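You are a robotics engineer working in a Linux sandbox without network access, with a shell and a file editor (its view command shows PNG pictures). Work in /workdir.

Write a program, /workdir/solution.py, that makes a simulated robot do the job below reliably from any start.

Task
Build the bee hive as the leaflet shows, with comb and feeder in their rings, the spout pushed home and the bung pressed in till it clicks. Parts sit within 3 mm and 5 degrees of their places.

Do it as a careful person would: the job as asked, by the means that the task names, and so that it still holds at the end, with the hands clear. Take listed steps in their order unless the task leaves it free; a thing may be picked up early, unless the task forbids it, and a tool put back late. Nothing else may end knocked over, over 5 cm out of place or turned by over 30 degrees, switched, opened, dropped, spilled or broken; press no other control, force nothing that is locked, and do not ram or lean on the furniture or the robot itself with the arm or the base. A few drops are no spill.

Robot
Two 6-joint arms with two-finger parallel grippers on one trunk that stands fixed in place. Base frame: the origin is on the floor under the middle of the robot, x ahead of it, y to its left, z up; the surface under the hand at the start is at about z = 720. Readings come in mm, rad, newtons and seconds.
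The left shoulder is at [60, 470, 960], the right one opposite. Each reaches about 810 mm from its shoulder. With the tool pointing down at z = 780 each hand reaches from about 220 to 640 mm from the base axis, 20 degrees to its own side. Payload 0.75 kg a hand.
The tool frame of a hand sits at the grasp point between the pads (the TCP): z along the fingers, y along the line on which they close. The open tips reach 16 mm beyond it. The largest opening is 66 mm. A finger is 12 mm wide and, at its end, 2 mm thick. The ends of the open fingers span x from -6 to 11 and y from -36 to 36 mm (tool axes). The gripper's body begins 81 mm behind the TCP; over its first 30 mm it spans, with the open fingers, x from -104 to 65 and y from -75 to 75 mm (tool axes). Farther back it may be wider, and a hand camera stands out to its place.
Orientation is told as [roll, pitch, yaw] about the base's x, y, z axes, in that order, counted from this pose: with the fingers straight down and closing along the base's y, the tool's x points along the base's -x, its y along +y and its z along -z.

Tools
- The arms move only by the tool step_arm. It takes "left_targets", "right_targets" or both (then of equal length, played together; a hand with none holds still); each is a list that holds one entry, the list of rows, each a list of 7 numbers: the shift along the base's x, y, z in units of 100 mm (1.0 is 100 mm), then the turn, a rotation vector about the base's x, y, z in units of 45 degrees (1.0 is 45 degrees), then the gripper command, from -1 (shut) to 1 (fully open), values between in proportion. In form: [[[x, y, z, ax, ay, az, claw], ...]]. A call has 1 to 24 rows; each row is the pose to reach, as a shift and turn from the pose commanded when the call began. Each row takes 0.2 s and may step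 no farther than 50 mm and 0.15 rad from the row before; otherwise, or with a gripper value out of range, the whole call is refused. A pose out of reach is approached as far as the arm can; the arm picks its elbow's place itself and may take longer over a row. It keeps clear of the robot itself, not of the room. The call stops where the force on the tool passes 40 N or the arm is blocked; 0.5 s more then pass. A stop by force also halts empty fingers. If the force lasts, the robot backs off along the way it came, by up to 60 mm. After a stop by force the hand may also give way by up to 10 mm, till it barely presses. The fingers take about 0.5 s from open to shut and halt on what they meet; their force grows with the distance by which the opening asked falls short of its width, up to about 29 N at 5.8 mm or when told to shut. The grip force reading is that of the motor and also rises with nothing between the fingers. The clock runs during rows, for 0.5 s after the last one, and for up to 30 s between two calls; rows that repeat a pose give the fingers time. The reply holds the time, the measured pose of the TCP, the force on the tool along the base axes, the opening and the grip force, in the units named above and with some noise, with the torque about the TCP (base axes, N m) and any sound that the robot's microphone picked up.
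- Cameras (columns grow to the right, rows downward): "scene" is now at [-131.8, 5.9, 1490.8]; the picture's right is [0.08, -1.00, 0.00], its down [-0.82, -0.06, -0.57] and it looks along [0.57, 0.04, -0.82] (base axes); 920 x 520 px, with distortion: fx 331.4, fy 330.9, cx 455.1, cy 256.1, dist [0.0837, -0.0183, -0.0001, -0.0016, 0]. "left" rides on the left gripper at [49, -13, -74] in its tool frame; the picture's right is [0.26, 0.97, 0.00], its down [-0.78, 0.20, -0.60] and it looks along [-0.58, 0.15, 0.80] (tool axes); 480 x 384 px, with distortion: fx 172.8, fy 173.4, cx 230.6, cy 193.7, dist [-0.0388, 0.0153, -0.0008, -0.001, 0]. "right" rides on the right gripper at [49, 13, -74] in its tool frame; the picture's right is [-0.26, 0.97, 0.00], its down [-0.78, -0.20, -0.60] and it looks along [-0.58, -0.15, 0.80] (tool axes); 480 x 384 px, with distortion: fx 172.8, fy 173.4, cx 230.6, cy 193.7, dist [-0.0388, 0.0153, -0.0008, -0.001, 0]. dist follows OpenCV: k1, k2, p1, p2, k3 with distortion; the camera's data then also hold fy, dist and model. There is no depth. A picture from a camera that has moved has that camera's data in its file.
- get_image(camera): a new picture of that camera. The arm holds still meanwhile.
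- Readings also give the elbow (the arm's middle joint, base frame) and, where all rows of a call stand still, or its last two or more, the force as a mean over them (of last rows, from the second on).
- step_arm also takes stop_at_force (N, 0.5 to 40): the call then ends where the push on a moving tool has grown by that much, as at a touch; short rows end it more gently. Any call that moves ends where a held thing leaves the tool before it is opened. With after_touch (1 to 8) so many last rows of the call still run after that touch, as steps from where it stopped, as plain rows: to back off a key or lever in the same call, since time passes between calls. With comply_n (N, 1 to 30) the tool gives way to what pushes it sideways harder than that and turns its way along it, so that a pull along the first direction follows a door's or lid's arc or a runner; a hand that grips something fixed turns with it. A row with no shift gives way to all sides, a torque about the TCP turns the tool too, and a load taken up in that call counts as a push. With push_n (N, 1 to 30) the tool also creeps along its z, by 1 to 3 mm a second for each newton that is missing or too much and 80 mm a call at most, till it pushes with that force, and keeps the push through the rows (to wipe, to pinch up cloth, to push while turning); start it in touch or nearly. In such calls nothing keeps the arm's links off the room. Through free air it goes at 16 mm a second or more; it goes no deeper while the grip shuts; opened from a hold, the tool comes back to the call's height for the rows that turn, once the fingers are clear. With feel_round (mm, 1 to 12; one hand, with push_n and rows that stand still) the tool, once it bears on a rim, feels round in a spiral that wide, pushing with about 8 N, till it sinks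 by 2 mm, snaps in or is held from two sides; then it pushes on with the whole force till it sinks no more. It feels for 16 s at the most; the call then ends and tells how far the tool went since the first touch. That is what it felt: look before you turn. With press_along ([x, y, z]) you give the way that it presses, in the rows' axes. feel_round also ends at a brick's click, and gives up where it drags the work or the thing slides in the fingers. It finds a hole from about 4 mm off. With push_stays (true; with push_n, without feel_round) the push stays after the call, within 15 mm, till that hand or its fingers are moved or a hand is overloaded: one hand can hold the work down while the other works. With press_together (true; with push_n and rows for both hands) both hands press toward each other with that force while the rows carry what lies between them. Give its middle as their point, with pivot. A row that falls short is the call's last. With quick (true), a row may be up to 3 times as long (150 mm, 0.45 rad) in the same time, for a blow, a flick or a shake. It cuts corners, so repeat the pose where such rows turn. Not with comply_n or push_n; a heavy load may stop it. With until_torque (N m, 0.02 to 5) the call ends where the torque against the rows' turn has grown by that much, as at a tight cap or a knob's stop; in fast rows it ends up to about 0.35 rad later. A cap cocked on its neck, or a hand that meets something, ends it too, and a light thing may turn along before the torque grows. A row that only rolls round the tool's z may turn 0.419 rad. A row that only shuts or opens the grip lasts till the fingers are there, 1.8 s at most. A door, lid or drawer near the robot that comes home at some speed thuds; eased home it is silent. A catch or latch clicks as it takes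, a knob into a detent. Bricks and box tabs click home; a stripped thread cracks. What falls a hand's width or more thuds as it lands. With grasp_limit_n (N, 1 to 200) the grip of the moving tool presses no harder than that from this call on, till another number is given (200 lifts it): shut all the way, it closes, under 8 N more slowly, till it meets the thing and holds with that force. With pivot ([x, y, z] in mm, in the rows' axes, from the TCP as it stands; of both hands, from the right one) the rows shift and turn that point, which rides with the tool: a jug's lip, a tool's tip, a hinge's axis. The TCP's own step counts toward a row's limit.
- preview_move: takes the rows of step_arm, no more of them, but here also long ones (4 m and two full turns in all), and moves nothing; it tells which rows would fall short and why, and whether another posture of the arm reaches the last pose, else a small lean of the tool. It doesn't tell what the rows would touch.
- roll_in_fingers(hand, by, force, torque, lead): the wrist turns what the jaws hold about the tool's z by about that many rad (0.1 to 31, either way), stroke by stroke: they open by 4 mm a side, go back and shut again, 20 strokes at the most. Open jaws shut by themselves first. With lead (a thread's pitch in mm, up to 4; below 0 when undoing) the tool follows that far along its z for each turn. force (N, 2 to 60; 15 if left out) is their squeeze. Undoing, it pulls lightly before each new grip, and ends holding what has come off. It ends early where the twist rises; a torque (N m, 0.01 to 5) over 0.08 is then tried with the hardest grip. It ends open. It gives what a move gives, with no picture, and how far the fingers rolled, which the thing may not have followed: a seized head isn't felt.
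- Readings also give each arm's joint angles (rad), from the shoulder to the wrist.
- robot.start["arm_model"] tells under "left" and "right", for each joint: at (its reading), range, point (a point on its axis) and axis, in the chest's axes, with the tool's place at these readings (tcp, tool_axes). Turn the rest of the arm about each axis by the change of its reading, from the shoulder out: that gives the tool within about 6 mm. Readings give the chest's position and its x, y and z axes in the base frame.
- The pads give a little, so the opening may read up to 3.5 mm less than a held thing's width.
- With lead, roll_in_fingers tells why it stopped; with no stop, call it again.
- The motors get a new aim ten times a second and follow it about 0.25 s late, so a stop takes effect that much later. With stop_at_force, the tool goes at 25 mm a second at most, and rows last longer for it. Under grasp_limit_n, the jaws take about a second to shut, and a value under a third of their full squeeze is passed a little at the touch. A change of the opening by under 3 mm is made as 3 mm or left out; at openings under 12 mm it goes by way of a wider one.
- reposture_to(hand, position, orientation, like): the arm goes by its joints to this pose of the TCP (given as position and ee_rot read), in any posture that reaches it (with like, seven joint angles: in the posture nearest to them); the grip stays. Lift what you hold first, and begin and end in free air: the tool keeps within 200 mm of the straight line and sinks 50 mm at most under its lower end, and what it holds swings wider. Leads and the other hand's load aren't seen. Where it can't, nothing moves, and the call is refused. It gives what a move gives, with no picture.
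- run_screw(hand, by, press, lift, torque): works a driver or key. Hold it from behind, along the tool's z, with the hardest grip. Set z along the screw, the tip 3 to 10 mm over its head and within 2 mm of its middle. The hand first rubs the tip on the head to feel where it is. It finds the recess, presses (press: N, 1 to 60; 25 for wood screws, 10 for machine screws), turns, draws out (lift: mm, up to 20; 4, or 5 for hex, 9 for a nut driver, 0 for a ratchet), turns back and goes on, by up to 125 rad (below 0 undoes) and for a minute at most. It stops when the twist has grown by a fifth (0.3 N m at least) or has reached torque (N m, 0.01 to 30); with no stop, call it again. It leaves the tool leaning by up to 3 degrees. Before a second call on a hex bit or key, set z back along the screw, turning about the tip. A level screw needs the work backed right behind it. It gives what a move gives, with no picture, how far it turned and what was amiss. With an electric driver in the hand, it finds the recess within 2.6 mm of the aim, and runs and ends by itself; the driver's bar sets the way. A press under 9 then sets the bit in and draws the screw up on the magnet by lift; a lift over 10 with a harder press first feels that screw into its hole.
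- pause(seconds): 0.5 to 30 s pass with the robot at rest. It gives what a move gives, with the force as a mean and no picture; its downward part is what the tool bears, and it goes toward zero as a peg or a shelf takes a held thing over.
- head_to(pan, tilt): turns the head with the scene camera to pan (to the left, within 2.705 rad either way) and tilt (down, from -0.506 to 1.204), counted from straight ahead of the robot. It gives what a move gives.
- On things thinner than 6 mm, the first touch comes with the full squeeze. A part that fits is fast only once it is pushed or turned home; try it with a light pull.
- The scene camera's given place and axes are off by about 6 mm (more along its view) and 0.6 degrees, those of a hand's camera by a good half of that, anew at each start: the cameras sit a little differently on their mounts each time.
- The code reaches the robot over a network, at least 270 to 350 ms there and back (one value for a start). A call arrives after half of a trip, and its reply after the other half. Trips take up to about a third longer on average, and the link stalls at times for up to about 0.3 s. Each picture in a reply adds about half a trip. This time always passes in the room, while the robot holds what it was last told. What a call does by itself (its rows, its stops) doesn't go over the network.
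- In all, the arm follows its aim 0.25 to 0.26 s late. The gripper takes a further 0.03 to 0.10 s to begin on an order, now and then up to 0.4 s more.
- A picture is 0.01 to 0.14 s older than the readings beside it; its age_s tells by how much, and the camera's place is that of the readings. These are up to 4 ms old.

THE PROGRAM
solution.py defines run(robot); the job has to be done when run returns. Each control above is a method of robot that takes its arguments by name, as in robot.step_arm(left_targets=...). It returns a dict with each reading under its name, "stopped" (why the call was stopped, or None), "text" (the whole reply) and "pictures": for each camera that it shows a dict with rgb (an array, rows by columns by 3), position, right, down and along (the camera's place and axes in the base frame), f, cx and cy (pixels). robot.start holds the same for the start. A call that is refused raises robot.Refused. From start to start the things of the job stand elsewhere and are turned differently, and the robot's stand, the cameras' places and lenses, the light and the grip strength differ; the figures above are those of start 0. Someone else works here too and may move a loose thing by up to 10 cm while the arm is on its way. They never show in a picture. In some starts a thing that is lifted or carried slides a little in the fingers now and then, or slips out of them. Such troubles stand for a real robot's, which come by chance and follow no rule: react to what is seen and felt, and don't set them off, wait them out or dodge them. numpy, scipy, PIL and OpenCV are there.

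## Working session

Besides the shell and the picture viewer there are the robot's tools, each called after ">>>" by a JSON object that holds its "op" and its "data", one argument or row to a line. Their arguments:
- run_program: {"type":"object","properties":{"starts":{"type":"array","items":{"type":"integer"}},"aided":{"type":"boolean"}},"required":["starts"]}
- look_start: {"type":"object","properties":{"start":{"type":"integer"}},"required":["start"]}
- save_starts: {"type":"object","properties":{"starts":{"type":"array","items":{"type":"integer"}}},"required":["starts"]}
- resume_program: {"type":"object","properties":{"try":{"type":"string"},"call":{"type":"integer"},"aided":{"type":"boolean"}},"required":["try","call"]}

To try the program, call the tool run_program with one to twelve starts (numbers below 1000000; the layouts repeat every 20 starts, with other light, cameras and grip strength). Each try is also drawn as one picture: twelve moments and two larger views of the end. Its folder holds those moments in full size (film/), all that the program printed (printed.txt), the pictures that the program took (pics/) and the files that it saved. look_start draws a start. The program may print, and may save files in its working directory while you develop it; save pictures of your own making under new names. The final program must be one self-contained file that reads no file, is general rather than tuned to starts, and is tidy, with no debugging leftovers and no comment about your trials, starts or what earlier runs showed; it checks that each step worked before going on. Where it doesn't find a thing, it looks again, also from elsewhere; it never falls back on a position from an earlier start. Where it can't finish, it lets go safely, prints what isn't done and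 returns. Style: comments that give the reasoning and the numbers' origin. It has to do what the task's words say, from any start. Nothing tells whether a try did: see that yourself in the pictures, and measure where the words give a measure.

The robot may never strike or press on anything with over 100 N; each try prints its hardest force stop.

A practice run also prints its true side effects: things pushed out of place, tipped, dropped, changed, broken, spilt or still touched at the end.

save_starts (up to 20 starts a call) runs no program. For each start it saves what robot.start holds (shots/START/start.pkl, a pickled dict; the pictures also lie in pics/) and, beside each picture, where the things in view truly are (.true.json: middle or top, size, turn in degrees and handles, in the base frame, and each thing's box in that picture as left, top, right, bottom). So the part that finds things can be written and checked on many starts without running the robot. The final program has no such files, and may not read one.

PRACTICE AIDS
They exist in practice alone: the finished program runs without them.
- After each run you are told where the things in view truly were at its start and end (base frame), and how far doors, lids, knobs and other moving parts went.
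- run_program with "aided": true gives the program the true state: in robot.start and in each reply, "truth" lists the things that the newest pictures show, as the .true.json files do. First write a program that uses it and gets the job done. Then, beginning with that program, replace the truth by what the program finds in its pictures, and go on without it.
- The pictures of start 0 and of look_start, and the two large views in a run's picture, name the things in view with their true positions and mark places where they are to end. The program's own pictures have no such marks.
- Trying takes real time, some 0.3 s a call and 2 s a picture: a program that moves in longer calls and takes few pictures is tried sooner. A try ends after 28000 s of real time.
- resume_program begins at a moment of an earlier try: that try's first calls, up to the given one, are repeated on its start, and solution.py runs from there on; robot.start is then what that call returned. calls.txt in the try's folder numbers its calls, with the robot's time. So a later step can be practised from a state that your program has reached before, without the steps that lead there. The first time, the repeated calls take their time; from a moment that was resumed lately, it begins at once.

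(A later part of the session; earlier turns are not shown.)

```bash
cd /workdir/runs/003_start0; ls . pics film; cut -c1-300 calls.txt | head -40; head -30 printed.txt; python3 -c "
import pickle
L=pickle.load(open('log.pkl','rb'))
print(L[0][2].keys()); print(L[1][2]['truth'])
"
```

```text
.:
calls.txt
film
film.png
log.pkl
pics
printed.txt
solution.py

film:
00_0s.png
01_6s.png
02_6s.png
03_7s.png
04_7s.png
05_12s.png
06_12s.png
07_18s.png
08_18s.png
09_24s.png
10_24s.png
11_29s.png

pics:
000_left.json
000_left.png
000_right.json
000_right.png
000_scene.json
000_scene.png
005_scene.json
005_scene.png
008_left.json
008_left.png
011_left.json
011_left.png
013_left.json
013_left.png
015_left.json
015_left.png
018_left.json
018_left.png
020_left.json
020_left.png
022_left.json
022_left.png
025_left.json
025_left.png
027_left.json
027_left.png
1 2.6 s step_arm
2 4.7 s step_arm
3 6.1 s head_to
4 6.5 s get_image
5 7.1 s preview_move
6 10.5 s step_arm
7 11.0 s get_image
8 12.3 s step_arm
9 12.6 s get_image
10 13.9 s step_arm
11 14.2 s get_image
12 15.9 s step_arm
13 16.3 s get_image
14 17.9 s step_arm
15 18.3 s get_image
16 20.0 s step_arm
17 20.3 s get_image
18 21.8 s step_arm
19 22.1 s get_image
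20 23.8 s step_arm
21 24.1 s get_image
22 25.8 s step_arm
23 26.1 s get_image
24 28.6 s step_arm
t: 2.6
left_position: [364.8, 204.5, 996.8]
left_ee_rot: [0.014, 0.016, -0.002]
left_wrist_force: [0.4, 0.2, 1.3]
left_ft_torque: [0.05, 0.01, 0.01]
left_opening: 66.0
left_gripper_force: 0.0
left_joint angles: [0.717, 0.18, 0.0, 1.552, 0.0, 1.433, 0.716]
left_elbow: [145.0, 396.1, 1244.1]
right_position: [301.8, -449.3, 1055.6]
right_ee_rot: [0.014, 0.004, 0.002]
right_wrist_force: [2.3, 0.5, 0.9]
right_ft_torque: [-0.01, -0.05, -0.02]
right_opening: 66.0
right_gripper_force: 0.1
right_joint angles: [0.073, -0.382, 0.0, 1.97, 0.014, 1.557, 0.072]
right_elbow: [4.0, -474.0, 1261.0]
right joints allow a turn about the tool's z of: [2.967, -2.967]
chest position: [0.0, -0.0, 960.0]
chest axes: [[1.0, 0.0, 0.0], [0.0, 1.0, 0.0], [0.0, 0.0, 1.0]]
head pan, tilt: [0.079, 0.96]
dict_keys(['stopped', 'text', 't', 'left_position', 'left_ee_rot', 'left_wrist_force', 'left_ft_torque', 'left_opening', 'left_gripper_force', 'left_joint angles', 'left_elbow', 'right_position', 'right_ee_rot', 'right_wrist_force', 'right_ft_torque', 'right_opening', 'right_gripper_force', 'right_joint angles', 'right_elbow', "right joints allow a turn about the tool's z of", 'chest position', 'chest axes', 'head pan, tilt', 'truth', 'pictures'])
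t: 6.1
left_position: [301.5, 448.2, 1055.1]
left_ee_rot: [-0.014, -0.002, 0.0]
left_wrist_force: [2.8, -0.9, 1.9]
left_ft_torque: [0.02, -0.05, 0.0]
left_opening: 66.0
left_gripper_force: 0.1
left_joint angles: [0.079, -0.387, 0.0, 1.977, 0.014, 1.55, 0.079]
dict_keys(['stopped', 'text', 'taken', 'truth', 'pictures'])
[{'name': 'hive floor', 'centre': [509.0, 53.0, 738.0], 'size': [125.0, 155.0, 37.0], 'yaw': 38.0, 'tilt': 0, 'foot_top_z': [720.0, 757.0]}, {'name': 'wax comb', 'centre': [582.0, 379.0, 744.0], 'size': [50.0, 50.0, 32.0], 'yaw': 74.0, 'tilt': 0, 'foot_top_z': [728.0, 760.0]}, {'name': 'blue brood frame', 'centre': [426.0, 515.0, 762.0], 'size': [125.0, 125.0, 71.0], 'yaw': 117.0, 'tilt': 4, 'foot_top_z': [720.0, 804.0]}, {'name': 'entrance spout', 'centre': [403.0, 266.0, 739.0], 'size': [22.0, 22.0, 44.0], 'yaw': -92.0, 'tilt': 90, 'foot_top_z': [728.0, 750.0]}, {'name': 'green riser frame', 'centre': [565.0, 257.0, 756.0], 'size': [125.0, 125.0, 56.0], 'yaw': -92.0, 'tilt': 0, 'foot_top_z': [728.0, 784.0]}, {'name': 'yellow honey frame', 'centre': [556.0, -146.0, 753.0], 'size': [125.0, 125.0, 51.0], 'yaw': -89.0, 'tilt': 0, 'foot_top_z': [728.0, 779.0]}, {'name': 'yellow honey frame', 'centre': [401.0, -309.0, 753.0], 'size': [125.0, 125.0, 51.0], 'yaw': -89.0, 'tilt': 0, 'foot_top_z': [728.0, 779.0]}, {'name': 'orange feeder', 'centre': [348.0, 22.0, 734.0], 'size': [35.0, 35.0, 28.0], 'yaw': -127.0, 'tilt': 0, 'foot_top_z': [720.0, 748.0]}, {'name': 'hive lid', 'centre': [558.0, -346.0, 744.0], 'size': [125.0, 125.0, 32.0], 'yaw': -101.0, 'tilt': 0, 'foot_top_z': [728.0, 760.0]}, {'name': 'cork bung', 'centre': [333.0, -184.0, 742.0], 'size': [28.0, 28.0, 28.0], 'yaw': -111.0, 'tilt': 0, 'foot_top_z': [728.0, 756.0]}, {'name': 'bee hive leaflet', 'centre':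 [815.0, 49.0, 853.0], 'size': [420.0, 193.0, 265.0], 'yaw': -87.0, 'tilt': 0, 'foot_top_z': [720.0, 985.0]}, {'name': 'corn mill crank', 'centre': [510.0, -629.0, 905.0], 'handles': [[510.0, -596.0, 850.0]], 'moves': 'turns', 'axis': [0.0, -1.0, 0.0], 'pivot': [510.0, -664.0, 1000.0], 'now': -0.0, 'shut_open': [0.0, 360.0]}, {'name': 'brood board', 'centre': [492.0, 339.0, 735.0], 'size': [300.0, 310.0, 30.0], 'yaw': -92.0, 'tilt': 0, 'foot_top_z': [720.0, 750.0]}, {'name': 'honey board', 'centre': [483.0, -227.0, 735.0], 'size': [300.0, 310.0, 30.0], 'yaw': -89.0, 'tilt': 0, 'foot_top_z': [720.0, 750.0]}]
```

View /workdir/runs/003_start0/film.png

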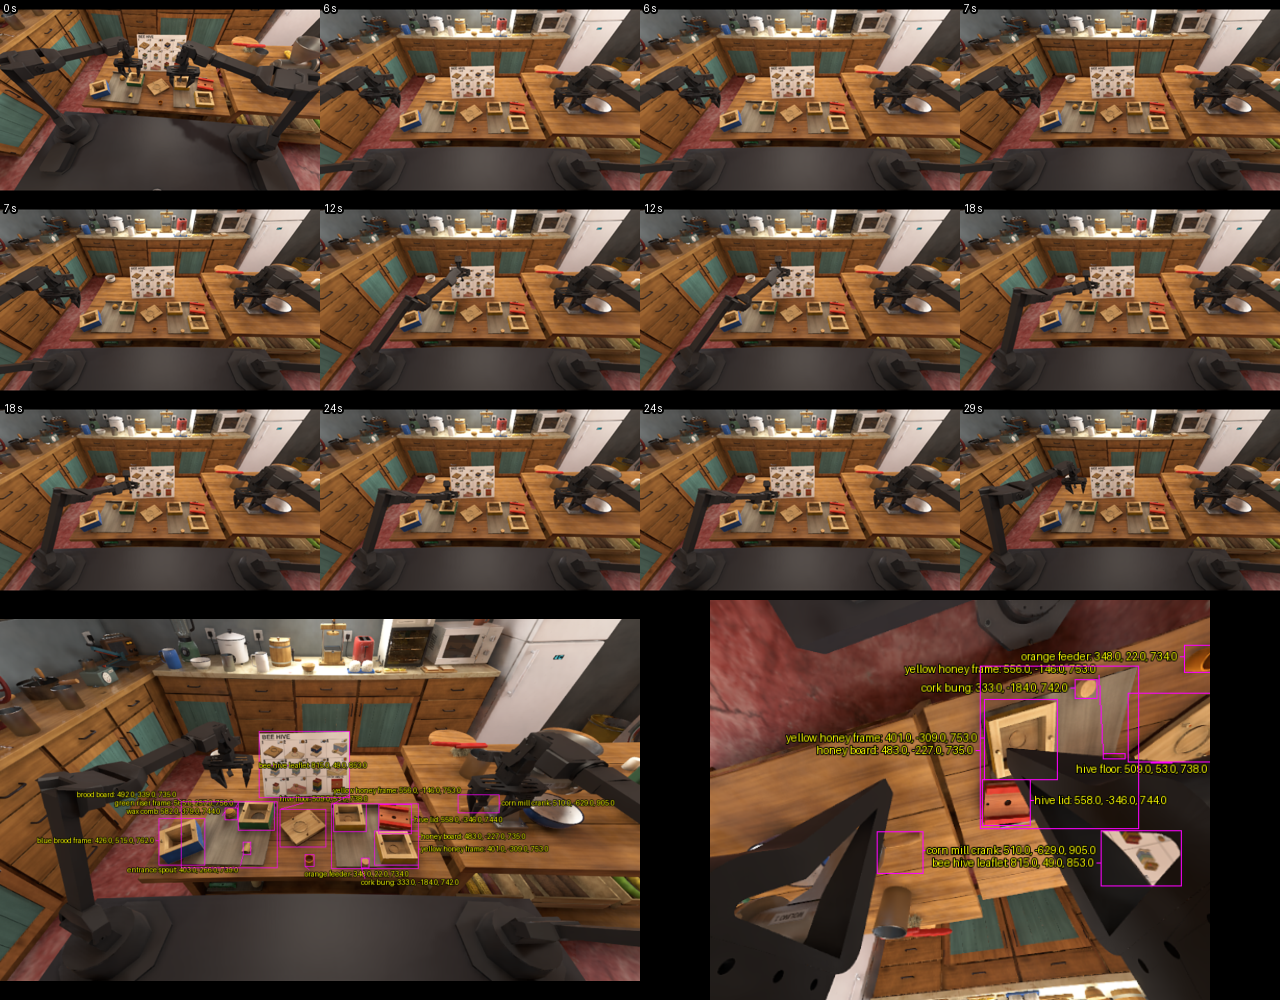

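```bash
cd /workdir/runs/003_start0; python3 -c "
import cv2,numpy as np
ims=[cv2.rotate(cv2.imread(f'pics/{n:03d}_left.png'),cv2.ROTATE_180) for n in (8,13,15,18,25,27)]
cv2.imwrite('/workdir/dev/v.png',np.vstack([np.hstack(ims[:3]),np.hstack(ims[3:])]))
im=cv2.imread('pics/005_scene.png')[160:370,240:640]
cv2.imwrite('/workdir/dev/v2.png',cv2.resize(im,None,fx=4,fy=4,interpolation=cv2.INTER_CUBIC))
"
```

```text
(no output)
```

View /workdir/dev/v.png

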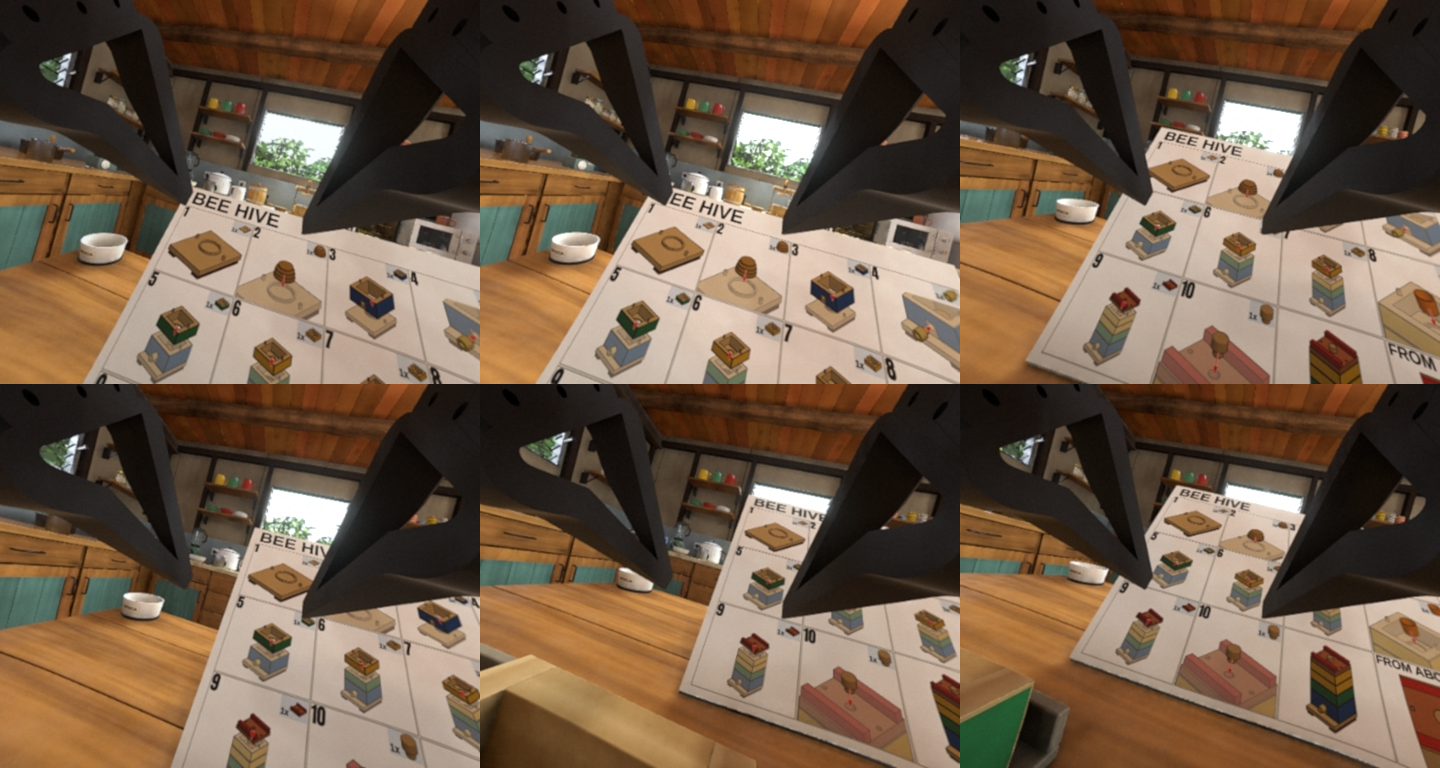

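View /workdir/dev/v2.png

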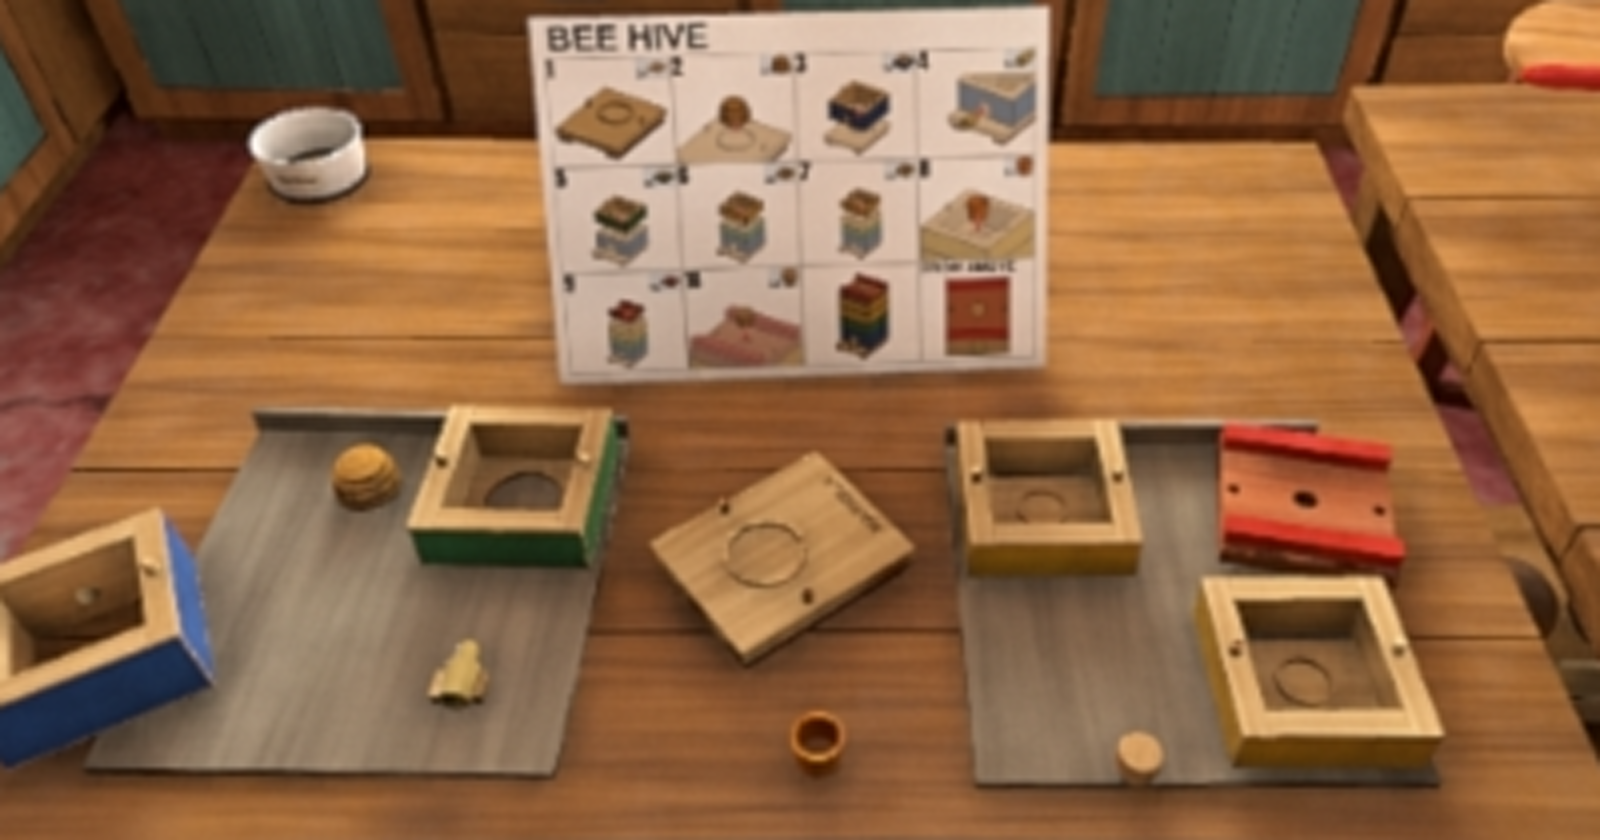

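```bash
cd /workdir; cat > dev/kin.py <<'E'
import numpy as np, cv2, pickle
from scipy.spatial.transform import Rotation as Rot
R0 = np.diag([-1.,1.,-1.])
def R_of(rpy): return Rot.from_euler('xyz', rpy).as_matrix() @ R0
def rpy_of(R): return Rot.from_matrix(R @ R0.T).as_euler('xyz')
def rot(v): return cv2.Rodrigues(np.asarray(v,float))[0]
def rotvec(R): return Rot.from_matrix(R).as_rotvec()
def Rz(a): return rot([0,0,np.radians(a)])
def Ry(a): return rot([0,np.radians(a),0])
def Rx(a): return rot([np.radians(a),0,0])
def unit(v): v=np.asarray(v,float); return v/np.linalg.norm(v)
SH={'left':np.array([60.,470,960]),'right':np.array([60.,-470,960])}
L1=305.94; A1=np.arctan2(60,300); L2=300.; L3=199.8
LIM=np.array([[-3.05433,3.05433],[-1.81514,1.22173],[0.03491,3.10669],[-3.05433,3.05433],[-1.8326,2.19911],[-3.05433,3.05433]])
def rz(a): c,s=np.cos(a),np.sin(a); return np.array([[c,-s,0],[s,c,0],[0,0,1]])
def ry(a): c,s=np.cos(a),np.sin(a); return np.array([[c,0,s],[0,1,0],[-s,0,c]])
def fk(h,q):
    sg=-1 if h=='left' else 1
    A=rz(sg*q[0]); B=A@ry(q[1]); e=SH[h]+B@np.array([60.,0,300])
    C=B@ry(q[2]); w=e+C[:,2]*L2
    R=C@rz(sg*q[3])@ry(q[4])@rz(sg*q[5])
    return w+R[:,2]*L3,R
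def ik(h,p,R):
    sg=-1 if h=='left' else 1
    w=p-R[:,2]*L3-SH[h]; d=np.linalg.norm(w)
    if d>L1+L2-0.5: return None
    az=np.arctan2(w[1],w[0]); r=np.hypot(w[0],w[1])
    el=np.arctan2(r,w[2])
    a=np.arccos((L1**2+d*d-L2**2)/(2*L1*d)); b=np.arccos((L2**2+d*d-L1**2)/(2*L2*d))
    q2=el-a-A1; q3=el+b-q2
    M=(rz(az)@ry(q2+q3)).T@R
    q5=np.arccos(np.clip(M[2,2],-1,1)); q4=np.arctan2(M[1,2],M[0,2]); q6=np.arctan2(M[2,1],-M[2,0])
    return np.array([sg*az,q2,q3,sg*q4,q5,sg*q6])
def q6(rep,h): q=np.array(rep[h+'_joint angles'],float); return q[[0,1,3,4,5,6]]
def cam_in_tool(st,h):
    pic=st['pictures'][h]; R=R_of(st[h+'_ee_rot']); p=np.array(st[h+'_position'])
    return R.T@(pic['position']-p), R.T@np.array([pic['right'],pic['down'],pic['along']]).T
E
python3 - <<'E'
import sys; sys.path.insert(0,'dev')
from kin import *
np.set_printoptions(precision=3,suppress=True,linewidth=150)
for s in range(6):
    d=pickle.load(open(f'shots/{s}/start.pkl','rb'))
    for h in SH:
        m=d['arm_model'][h]; q=np.array(m['at'])[[0,1,3,4,5,6]]
        p,R=fk(h,q)
        t,Rc=cam_in_tool(d,h); pic=d['pictures'][h]
        print(s,h,p-np.array(m['tcp'])-[0,0,960],np.abs(R-np.array(m['tool_axes']).T).max().round(4),np.abs(ik(h,p,R)-q).max().round(5),m['point'][1],t,Rc[:,2],pic['f'],pic['fy'],pic['cx'],pic['cy'],pic['dist'][:2])
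    pic=d['pictures']['scene']; print('   ',pic['position'],pic['f'],pic['cx'],pic['cy'],pic['dist'],d['head pan, tilt'],d['chest position'])
E
```

```text
0 left [ 0.24  -0.292 -0.115] 0.0009 0.0 [60.0, 470.0, 0.0] [ 48.304 -12.001 -75.038] [-0.576  0.151  0.803] 172.8 173.4 230.6 193.7 [-0.039  0.015]
0 right [ 0.151  0.387 -0.15 ] 0.0009 1e-05 [60.0, -470.0, 0.0] [ 49.619  12.541 -73.962] [-0.577 -0.154  0.802] 172.8 173.4 230.6 193.7 [-0.039  0.015]
    [-131.8    5.9 1490.8] 331.4 455.1 256.1 [ 0.084 -0.018 -0.    -0.002  0.   ] [0.079, 0.96] [0.0, -0.0, 960.0]
1 left [ 0.155 -0.367 -0.134] 0.0008 1e-05 [60.0, 470.0, 0.0] [ 49.385 -12.928 -74.872] [-0.576  0.152  0.803] 172.8 173.4 230.6 193.7 [-0.039  0.015]
1 right [ 0.236  0.238 -0.198] 0.0009 0.0 [60.0, -470.0, 0.0] [ 47.849  12.26  -74.064] [-0.576 -0.154  0.803] 172.8 173.4 230.6 193.7 [-0.039  0.015]
    [-125.6  -11.1 1499.5] 349.8 455.1 256.1 [ 0.084 -0.018 -0.    -0.002  0.   ] [-0.136, 0.85] [0.0, 0.0, 960.0]
2 left [ 0.148 -0.275 -0.227] 0.0009 1e-05 [60.0, 470.0, 0.0] [ 49.051 -13.106 -74.465] [-0.575  0.151  0.804] 172.8 173.4 230.6 193.7 [-0.039  0.015]
2 right [ 0.322  0.219 -0.13 ] 0.0009 0.0 [60.0, -470.0, 0.0] [ 48.082  12.623 -73.863] [-0.576 -0.153  0.803] 172.8 173.4 230.6 193.7 [-0.039  0.015]
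    [-134.5    7.5 1487.9] 338.3 455.1 256.1 [ 0.084 -0.018 -0.    -0.002  0.   ] [0.103, 1.0] [-0.1, 0.1, 960.1]
3 left [ 0.196 -0.325 -0.182] 0.0009 1e-05 [60.0, 470.0, 0.0] [ 48.619 -13.401 -74.751] [-0.576  0.153  0.803] 172.8 173.4 230.6 193.7 [-0.039  0.015]
3 right [ 0.242  0.339 -0.185] 0.0009 1e-05 [60.0, -470.0, 0.0] [ 47.845  13.307 -73.925] [-0.575 -0.152  0.804] 172.8 173.4 230.6 193.7 [-0.039  0.015]
    [-129.3    1.4 1493.6] 412.3 455.1 256.1 [ 0.084 -0.018 -0.    -0.002  0.   ] [0.017, 0.923] [-0.2, 0.0, 960.0]
4 left [ 0.185 -0.285 -0.23 ] 0.0009 1e-05 [60.0, 470.0, 0.0] [ 48.644 -12.322 -74.742] [-0.576  0.153  0.803] 172.8 173.4 230.6 193.7 [-0.039  0.015]
4 right [ 0.214  0.234 -0.05 ] 0.001 0.0 [60.0, -470.0, 0.0] [ 48.874  11.975 -73.834] [-0.577 -0.153  0.803] 172.8 173.4 230.6 193.7 [-0.039  0.015]
    [-137.7  -10.2 1485. ] 333.5 455.1 256.1 [ 0.084 -0.018 -0.    -0.002  0.   ] [-0.145, 1.04] [0.0, 0.1, 960.0]
5 left [ 0.28  -0.318 -0.231] 0.0009 1e-05 [60.0, 470.0, 0.0] [ 48.845 -12.297 -74.734] [-0.577  0.152  0.802] 172.8 173.4 230.6 193.7 [-0.039  0.015]
5 right [ 0.147  0.379 -0.131] 0.001 1e-05 [60.0, -470.0, 0.0] [ 48.751  11.708 -74.091] [-0.578 -0.153  0.802] 172.8 173.4 230.6 193.7 [-0.039  0.015]
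    [-125.1    8.3 1497.8] 369.1 455.1 256.1 [ 0.084 -0.018 -0.    -0.002  0.   ] [0.101, 0.859] [-0.2, 0.1, 960.0]
```

```bash
cd /workdir; cat > dev/bot.py <<'E'
class Bot:
    def __init__(s, robot):
        s.r = robot; s.last = robot.start; s.log=[]; s.g={'left':1.,'right':1.}
        s.cam={h:cam_in_tool(robot.start,h) for h in SH}
    def pose(s,h): return np.array(s.last[h+'_position'],float),R_of(s.last[h+'_ee_rot'])
    def path(s,h,poses,g=None,hold=0,**kw):
        if g is not None: s.g[h]=g
        p0,Ra=s.pose(h); poses=list(poses)+[poses[-1]]*hold
        for i in range(0,len(poses),24):
            ch=poses[i:i+24]
            rows=[[float(v) for v in list((p-p0)/100)+list(rotvec(R@Ra.T)/(np.pi/4))+[s.g[h]]] for p,R in ch]
            s.last=s.r.step_arm(**{h+'_targets':[rows]},**kw)
            if s.last['stopped']: print('STOP',s.last['stopped']); break
            p0,Ra=ch[-1]
        return s.last
    def line(s,h,p=None,R=None,step=40.,ang=.13,**kw):
        p0,Ra=s.pose(h); p=p0 if p is None else np.array(p,float); R=Ra if R is None else R
        dr=rotvec(R@Ra.T); n=max(1,int(np.ceil(max(np.linalg.norm(p-p0)/step,np.linalg.norm(dr)/ang))))
        return s.path(h,[(p0+(p-p0)*k/n,rot(dr*k/n)@Ra) for k in range(1,n+1)],**kw)
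    def goto(s,h,p,R,zs=900,**kw):
        p0,Ra=s.pose(h); p=np.array(p,float)
        qs=[ik(h,p0,Ra) if ik(h,p0,Ra) is not None else q6(s.last,h)]
        qb=ik(h,p,R); qa=qs[0]
        dense=[fk(h,qa+(qb-qa)*t) for t in np.linspace(0,1,200)]
        lift=max(0,zs-min(p0[2],p[2]))
        dense=[(a+[0,0,max(0,min(zs-a[2],400*min(t,1-t)*3))],b) for t,(a,b) in zip(np.linspace(0,1,200),dense)]
        dense[-1]=(p,R)
        out=[]; la=(p0,Ra)
        for i,(a,b) in enumerate(dense):
            if i==199 or np.linalg.norm(dense[i+1][0]-la[0])>42 or np.linalg.norm(rotvec(dense[i+1][1]@la[1].T))>.13:
                out.append((a,b)); la=(a,b)
        return s.path(h,out,**kw)
    def view(s,h,target,dist,az,el,pix=(0,-.45),zmin=790,prefer=0):
        """camera at dist from target; az: direction the camera looks in; el: degrees below level"""
        d=np.array([np.cos(np.radians(el))*np.cos(np.radians(az)),np.cos(np.radians(el))*np.sin(np.radians(az)),-np.sin(np.radians(el))])
        c=np.array(target)-d*dist; t,Rc=s.cam[h]; u=Rc@unit([pix[0],pix[1],1])
        Rb=rot(unit(np.cross(u,d))*np.arccos(u@d)); best=None
        for a in np.radians(np.arange(0,360,5)):
            R=rot(d*a)@Rb; p=c-R@t; q=ik(h,p,R)
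            if q is None or (q<LIM[:,0]+.1).any() or (q>LIM[:,1]-.1).any() or q[2]<.5 or q[4]<.25: continue
            pts=[p+R@v for v in ([0,36,16],[0,-36,16],[65,75,-81],[65,-75,-81],[-104,75,-81],[-104,-75,-81])]
            if min(x[2] for x in pts)<zmin: continue
            cost=abs(q[3])+.5*abs(q[5])
            if best is None or cost<best[0]: best=(cost,p,R)
        return None if best is None else best[1:]
    def snap(s, cam, tag=''):
        rep = s.r.get_image(camera=cam)
        s.log.append(dict(tag=tag,cam=cam,pic=rep['pictures'][cam],truth=rep.get('truth'),state={k:v for k,v in s.last.items() if k not in('pictures','text','truth')}))
        return rep['pictures'][cam]
    def save(s, name='log.pkl'):
        pickle.dump(s.log, open(name,'wb'))
def truth_of(rep):
    T={}
    for t in rep['truth']: T.setdefault(t['name'],[]).append(t)
    return T
E
cat > dev/p2.py <<'E'
def run(robot):
    b = Bot(robot)
    T=truth_of(robot.start)
    b.goto('right',[300,-450,1050],R0); b.goto('left',[300,450,1050],R0)
    def look(h,tag,*a,**k):
        v=b.view(h,*a,**k)
        if v is None: print('no view',tag); return
        b.goto(h,*v,hold=1); b.snap(h,tag)
    # leaflet
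    c=np.array([815,49,853.]); u=Rz(3)@np.array([0,1,0.]); up=Rz(3)@unit([165,0,262])
    for h,cols in (('left',(155,52)),('right',(-52,-155))):
        for cu in cols:
            for rv in (65,-15,-95):
                tg=c+u*cu+up*rv-np.array([8,0,0])
                for dist,az in ((130,0),(130,20),(130,35),(160,20),(160,35),(200,35),(240,35)):
                    az=-az if h=='left' else az
                    if b.view(h,tg,dist,az,32,pix=(0,-.35),zmin=800) is not None:
                        print(h,cu,rv,dist,az); look(h,f'leaf {cu} {rv}',tg,dist,az,32,pix=(0,-.35),zmin=800); break
        b.goto(h,[300,450 if h=='left' else -450,1050],R0)
    for h,names in (('left',['entrance spout','wax comb','blue brood frame','green riser frame','hive floor']),('right',['orange feeder','cork bung','yellow honey frame','hive lid'])):
        for n in names:
            c=np.array(T[n][0]['centre']); big=T[n][0]['size'][0]>100
            for az,el in ((0,88),(0,50),(70,50),(-70,50),(180,60)):
                for dist in ((170,200) if big else (125,150,180)):
                    if b.view(h,c,dist,az,el,zmin=815 if big else 775) is not None:
                        look(h,f'{n} {az} {el}',c,dist,az,el,zmin=815 if big else 775); break
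        b.goto(h,[300,450 if h=='left' else -450,1050],R0)
    b.save()
E
cat dev/kin.py dev/bot.py dev/p2.py > solution.py
```

```text
(no output)
```

>>> {"op": "run_program", "data": {
  "starts": [0],
  "aided": true
}}

```text
start 0: the program ran to its end; ended at 276 s after 121 calls; force stops 0; side effects: none; picture: runs/004_start0/film.png
truly, at the start (base frame, mm): hive floor middle [509.0, 53.0, 738.0], turned 38.0 degrees; wax comb middle [582.0, 379.0, 744.0], turned 74.0 degrees; blue brood frame middle [426.0, 515.0, 762.0], turned 117.0 degrees; entrance spout middle [403.0, 266.0, 739.0], turned -92.0 degrees; green riser frame middle [565.0, 257.0, 756.0], turned -92.0 degrees; yellow honey frame middle [556.0, -146.0, 753.0], turned -89.0 degrees; yellow honey frame middle [401.0, -309.0, 753.0], turned -89.0 degrees; orange feeder middle [348.0, 22.0, 734.0], turned -127.0 degrees; hive lid middle [558.0, -346.0, 744.0], turned -101.0 degrees; cork bung middle [333.0, -184.0, 742.0], turned -111.0 degrees; brood board middle [492.0, 339.0, 735.0], turned -92.0 degrees; honey board middle [483.0, -227.0, 735.0], turned -89.0 degrees
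truly, at the end (base frame, mm): hive floor middle [509.0, 53.0, 738.0], turned 38.0 degrees; wax comb middle [582.0, 379.0, 744.0], turned 74.0 degrees; blue brood frame middle [426.0, 515.0, 762.0], turned 117.0 degrees; entrance spout middle [403.0, 266.0, 739.0], turned -92.0 degrees; green riser frame middle [565.0, 257.0, 756.0], turned -92.0 degrees; yellow honey frame middle [556.0, -146.0, 753.0], turned -89.0 degrees; yellow honey frame middle [401.0, -309.0, 753.0], turned -89.0 degrees; orange feeder middle [321.0, -45.0, 734.0], turned -124.0 degrees; hive lid middle [558.0, -346.0, 744.0], turned -101.0 degrees; cork bung middle [333.0, -184.0, 742.0], turned -111.0 degrees; corn mill crank middle [510.0, -629.0, 905.0], turned to -0.0 degrees (shut 0.0, open 360.0); brood board middle [492.0, 339.0, 735.0], turned -92.0 degrees; honey board middle [483.0, -227.0, 735.0], turned -89.0 degrees
truly, parts that move: corn mill crank turns from 0 (shut) to 360 (open) degrees: -0 at the start, -0 to -0 on the way, -0 at the end
left 155 65 130 0
left 155 -15 130 0
left 155 -95 130 0
left 52 65 200 -35
left 52 -15 160 -20
left 52 -95 200 -35
right -52 65 240 35
right -52 -15 240 35
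right -52 -95 240 35
right -155 65 200 35
right -155 -15 160 20
right -155 -95 200 35
```

```bash
cd /workdir; cat > dev/show.py <<'E'
import pickle,cv2,numpy as np,sys
def load(run):
    import glob
    return pickle.load(open(glob.glob(f'/workdir/runs/{run}*/log.pkl')[0],'rb'))
def grid(ims,cols,out='/workdir/dev/v.png'):
    h=max(i.shape[0] for i in ims); w=max(i.shape[1] for i in ims)
    ims=[cv2.copyMakeBorder(i,0,h-i.shape[0],0,w-i.shape[1],0) for i in ims]
    while len(ims)%cols: ims.append(np.zeros_like(ims[0]))
    cv2.imwrite(out,np.vstack([np.hstack(ims[k:k+cols]) for k in range(0,len(ims),cols)]))
def crop(e,cx,cy,r,s,flip=True,ry=None):
    im=np.ascontiguousarray(e['pic']['rgb'][:,:,::-1]); ry=ry or r
    M=np.array([[s,0,(r-cx)*s],[0,s,(ry-cy)*s]],float)
    o=cv2.warpAffine(im,M,(int(2*r*s),int(2*ry*s)),flags=cv2.INTER_LANCZOS4)
    if flip: o=cv2.rotate(o,cv2.ROTATE_180)
    o=o.copy(); cv2.putText(o,str(e['tag']),(5,18),0,.55,(255,255,0),1)
    return o
E
python3 - <<'E'
import sys; sys.path.insert(0,'dev')
from show import *
L=load('004')
print([(i,e['tag']) for i,e in enumerate(L)])
grid([crop(L[i],230,135,85,2.6) for i in (0,3,6,9,1,4,7,10,2,5,8,11)],4)
E
```

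```text
[(0, 'leaf 155 65'), (1, 'leaf 155 -15'), (2, 'leaf 155 -95'), (3, 'leaf 52 65'), (4, 'leaf 52 -15'), (5, 'leaf 52 -95'), (6, 'leaf -52 65'), (7, 'leaf -52 -15'), (8, 'leaf -52 -95'), (9, 'leaf -155 65'), (10, 'leaf -155 -15'), (11, 'leaf -155 -95'), (12, 'entrance spout 0 88'), (13, 'entrance spout 0 50'), (14, 'entrance spout 70 50'), (15, 'entrance spout -70 50'), (16, 'entrance spout 180 60'), (17, 'wax comb 0 88'), (18, 'wax comb 0 50'), (19, 'wax comb 70 50'), (20, 'wax comb -70 50'), (21, 'wax comb 180 60'), (22, 'blue brood frame 0 88'), (23, 'blue brood frame 0 50'), (24, 'blue brood frame 70 50'), (25, 'blue brood frame -70 50'), (26, 'blue brood frame 180 60'), (27, 'green riser frame 0 88'), (28, 'green riser frame 0 50'), (29, 'green riser frame 70 50'), (30, 'green riser frame -70 50'), (31, 'hive floor 0 88'), (32, 'hive floor 0 50'), (33, 'hive floor -70 50'), (34, 'orange feeder 0 88'), (35, 'orange feeder 0 50'), (36, 'orange feeder 70 50'), (37, 'orange feeder 180 60'), (38, 'cork bung 0 88'), (39, 'cork bung 0 50'), (40, 'cork bung 70 50'), (41, 'cork bung -70 50'), (42, 'cork bung 180 60'), (43, 'yellow honey frame 0 88'), (44, 'yellow honey frame 0 50'), (45, 'yellow honey frame 70 50'), (46, 'yellow honey frame -70 50'), (47, 'hive lid 0 88'), (48, 'hive lid 0 50'), (49, 'hive lid 70 50'), (50, 'hive lid -70 50'), (51, 'hive lid 180 60')]
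```

View /workdir/dev/v.png

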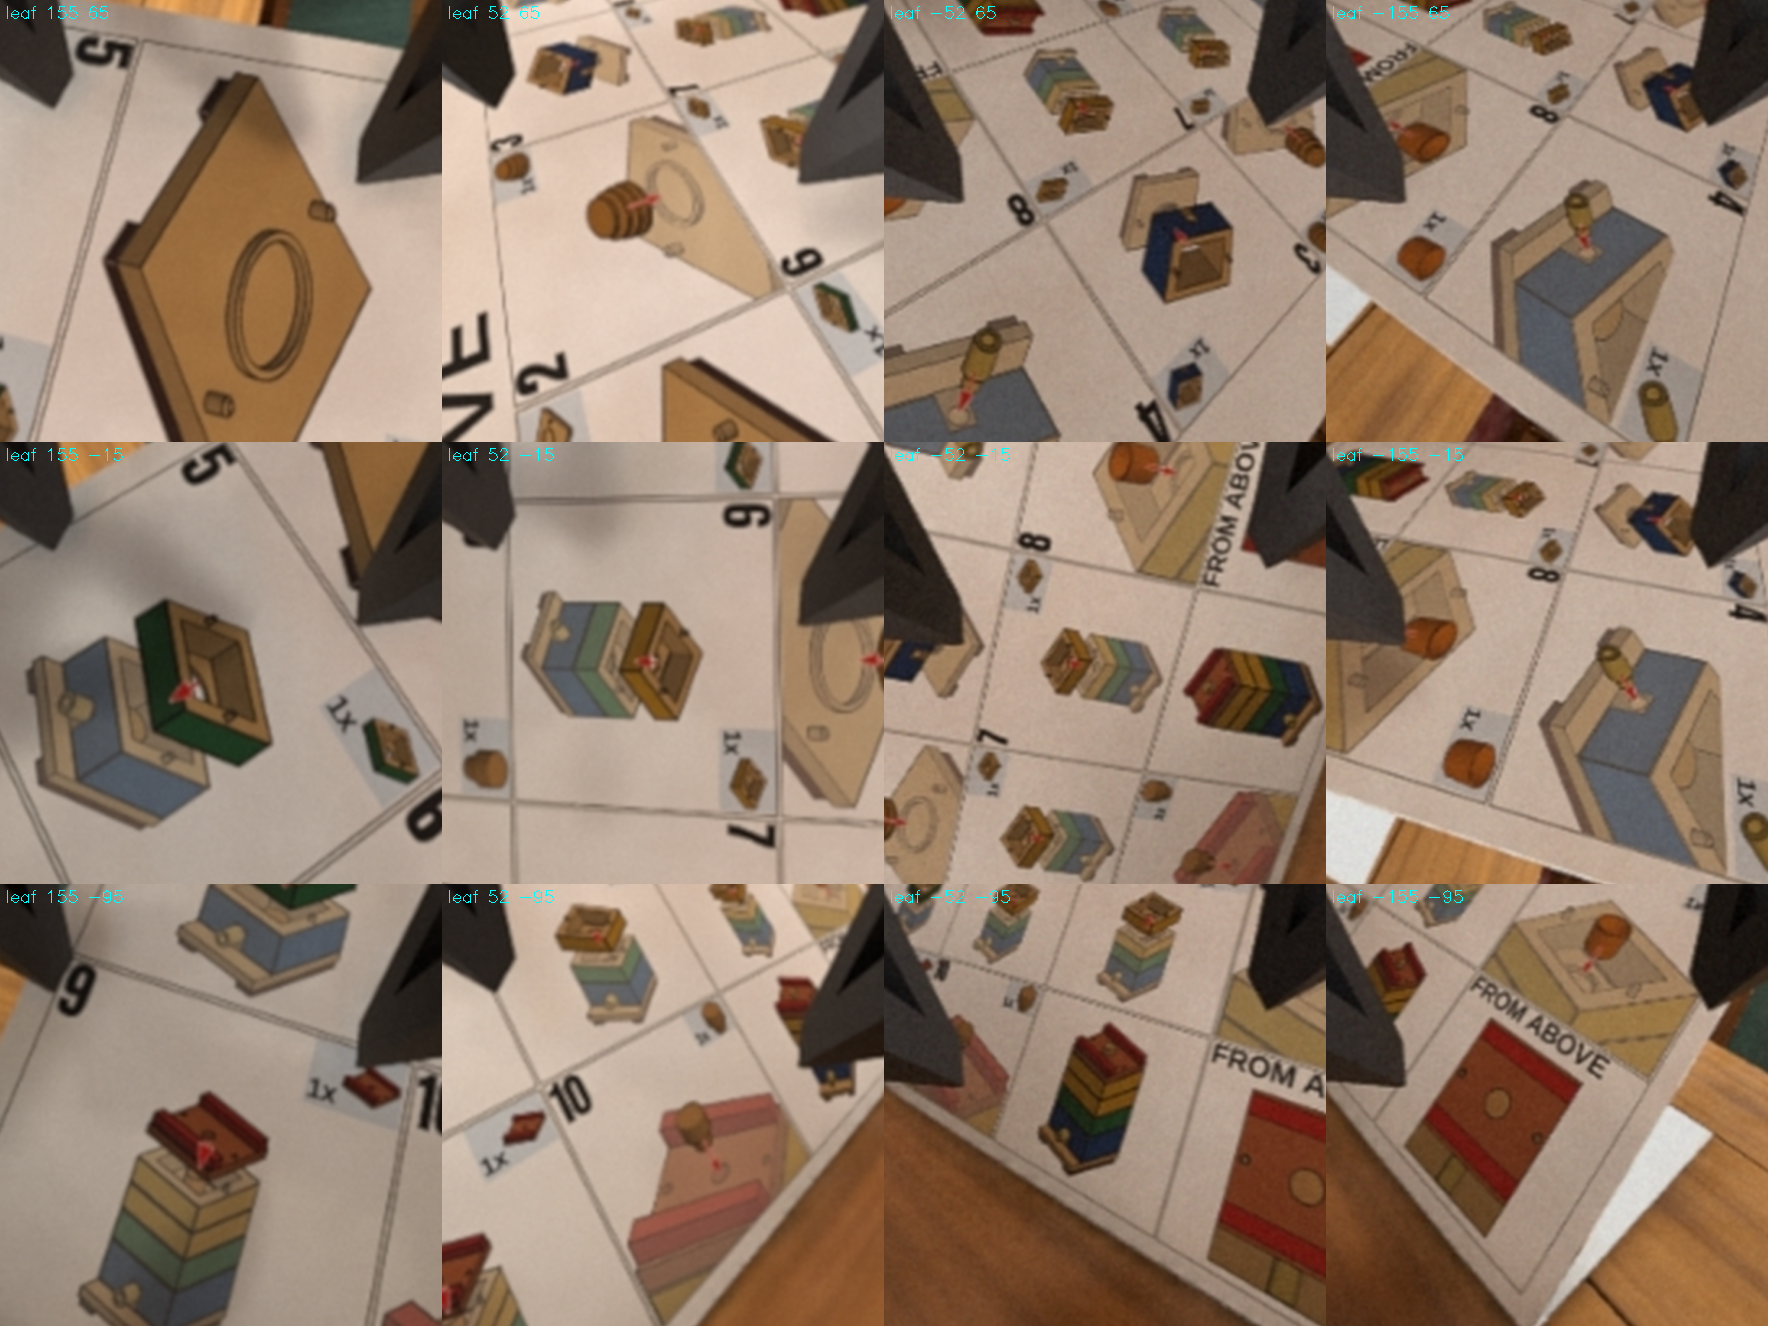

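```bash
cd /workdir; python3 - <<'E'
import sys; sys.path.insert(0,'dev')
from show import *
L=load('004')
grid([crop(L[i],230,115,55,3.2) for i in (12,13,14,15,16,17,18,19,20,21,38,39,40,41,42)],5)
grid([crop(L[i],230,125,115,1.9) for i in (22,23,25,26,27,28,31,32,43,44,47,49)],4,'/workdir/dev/v2.png')
E
```

```text
(no output)
```

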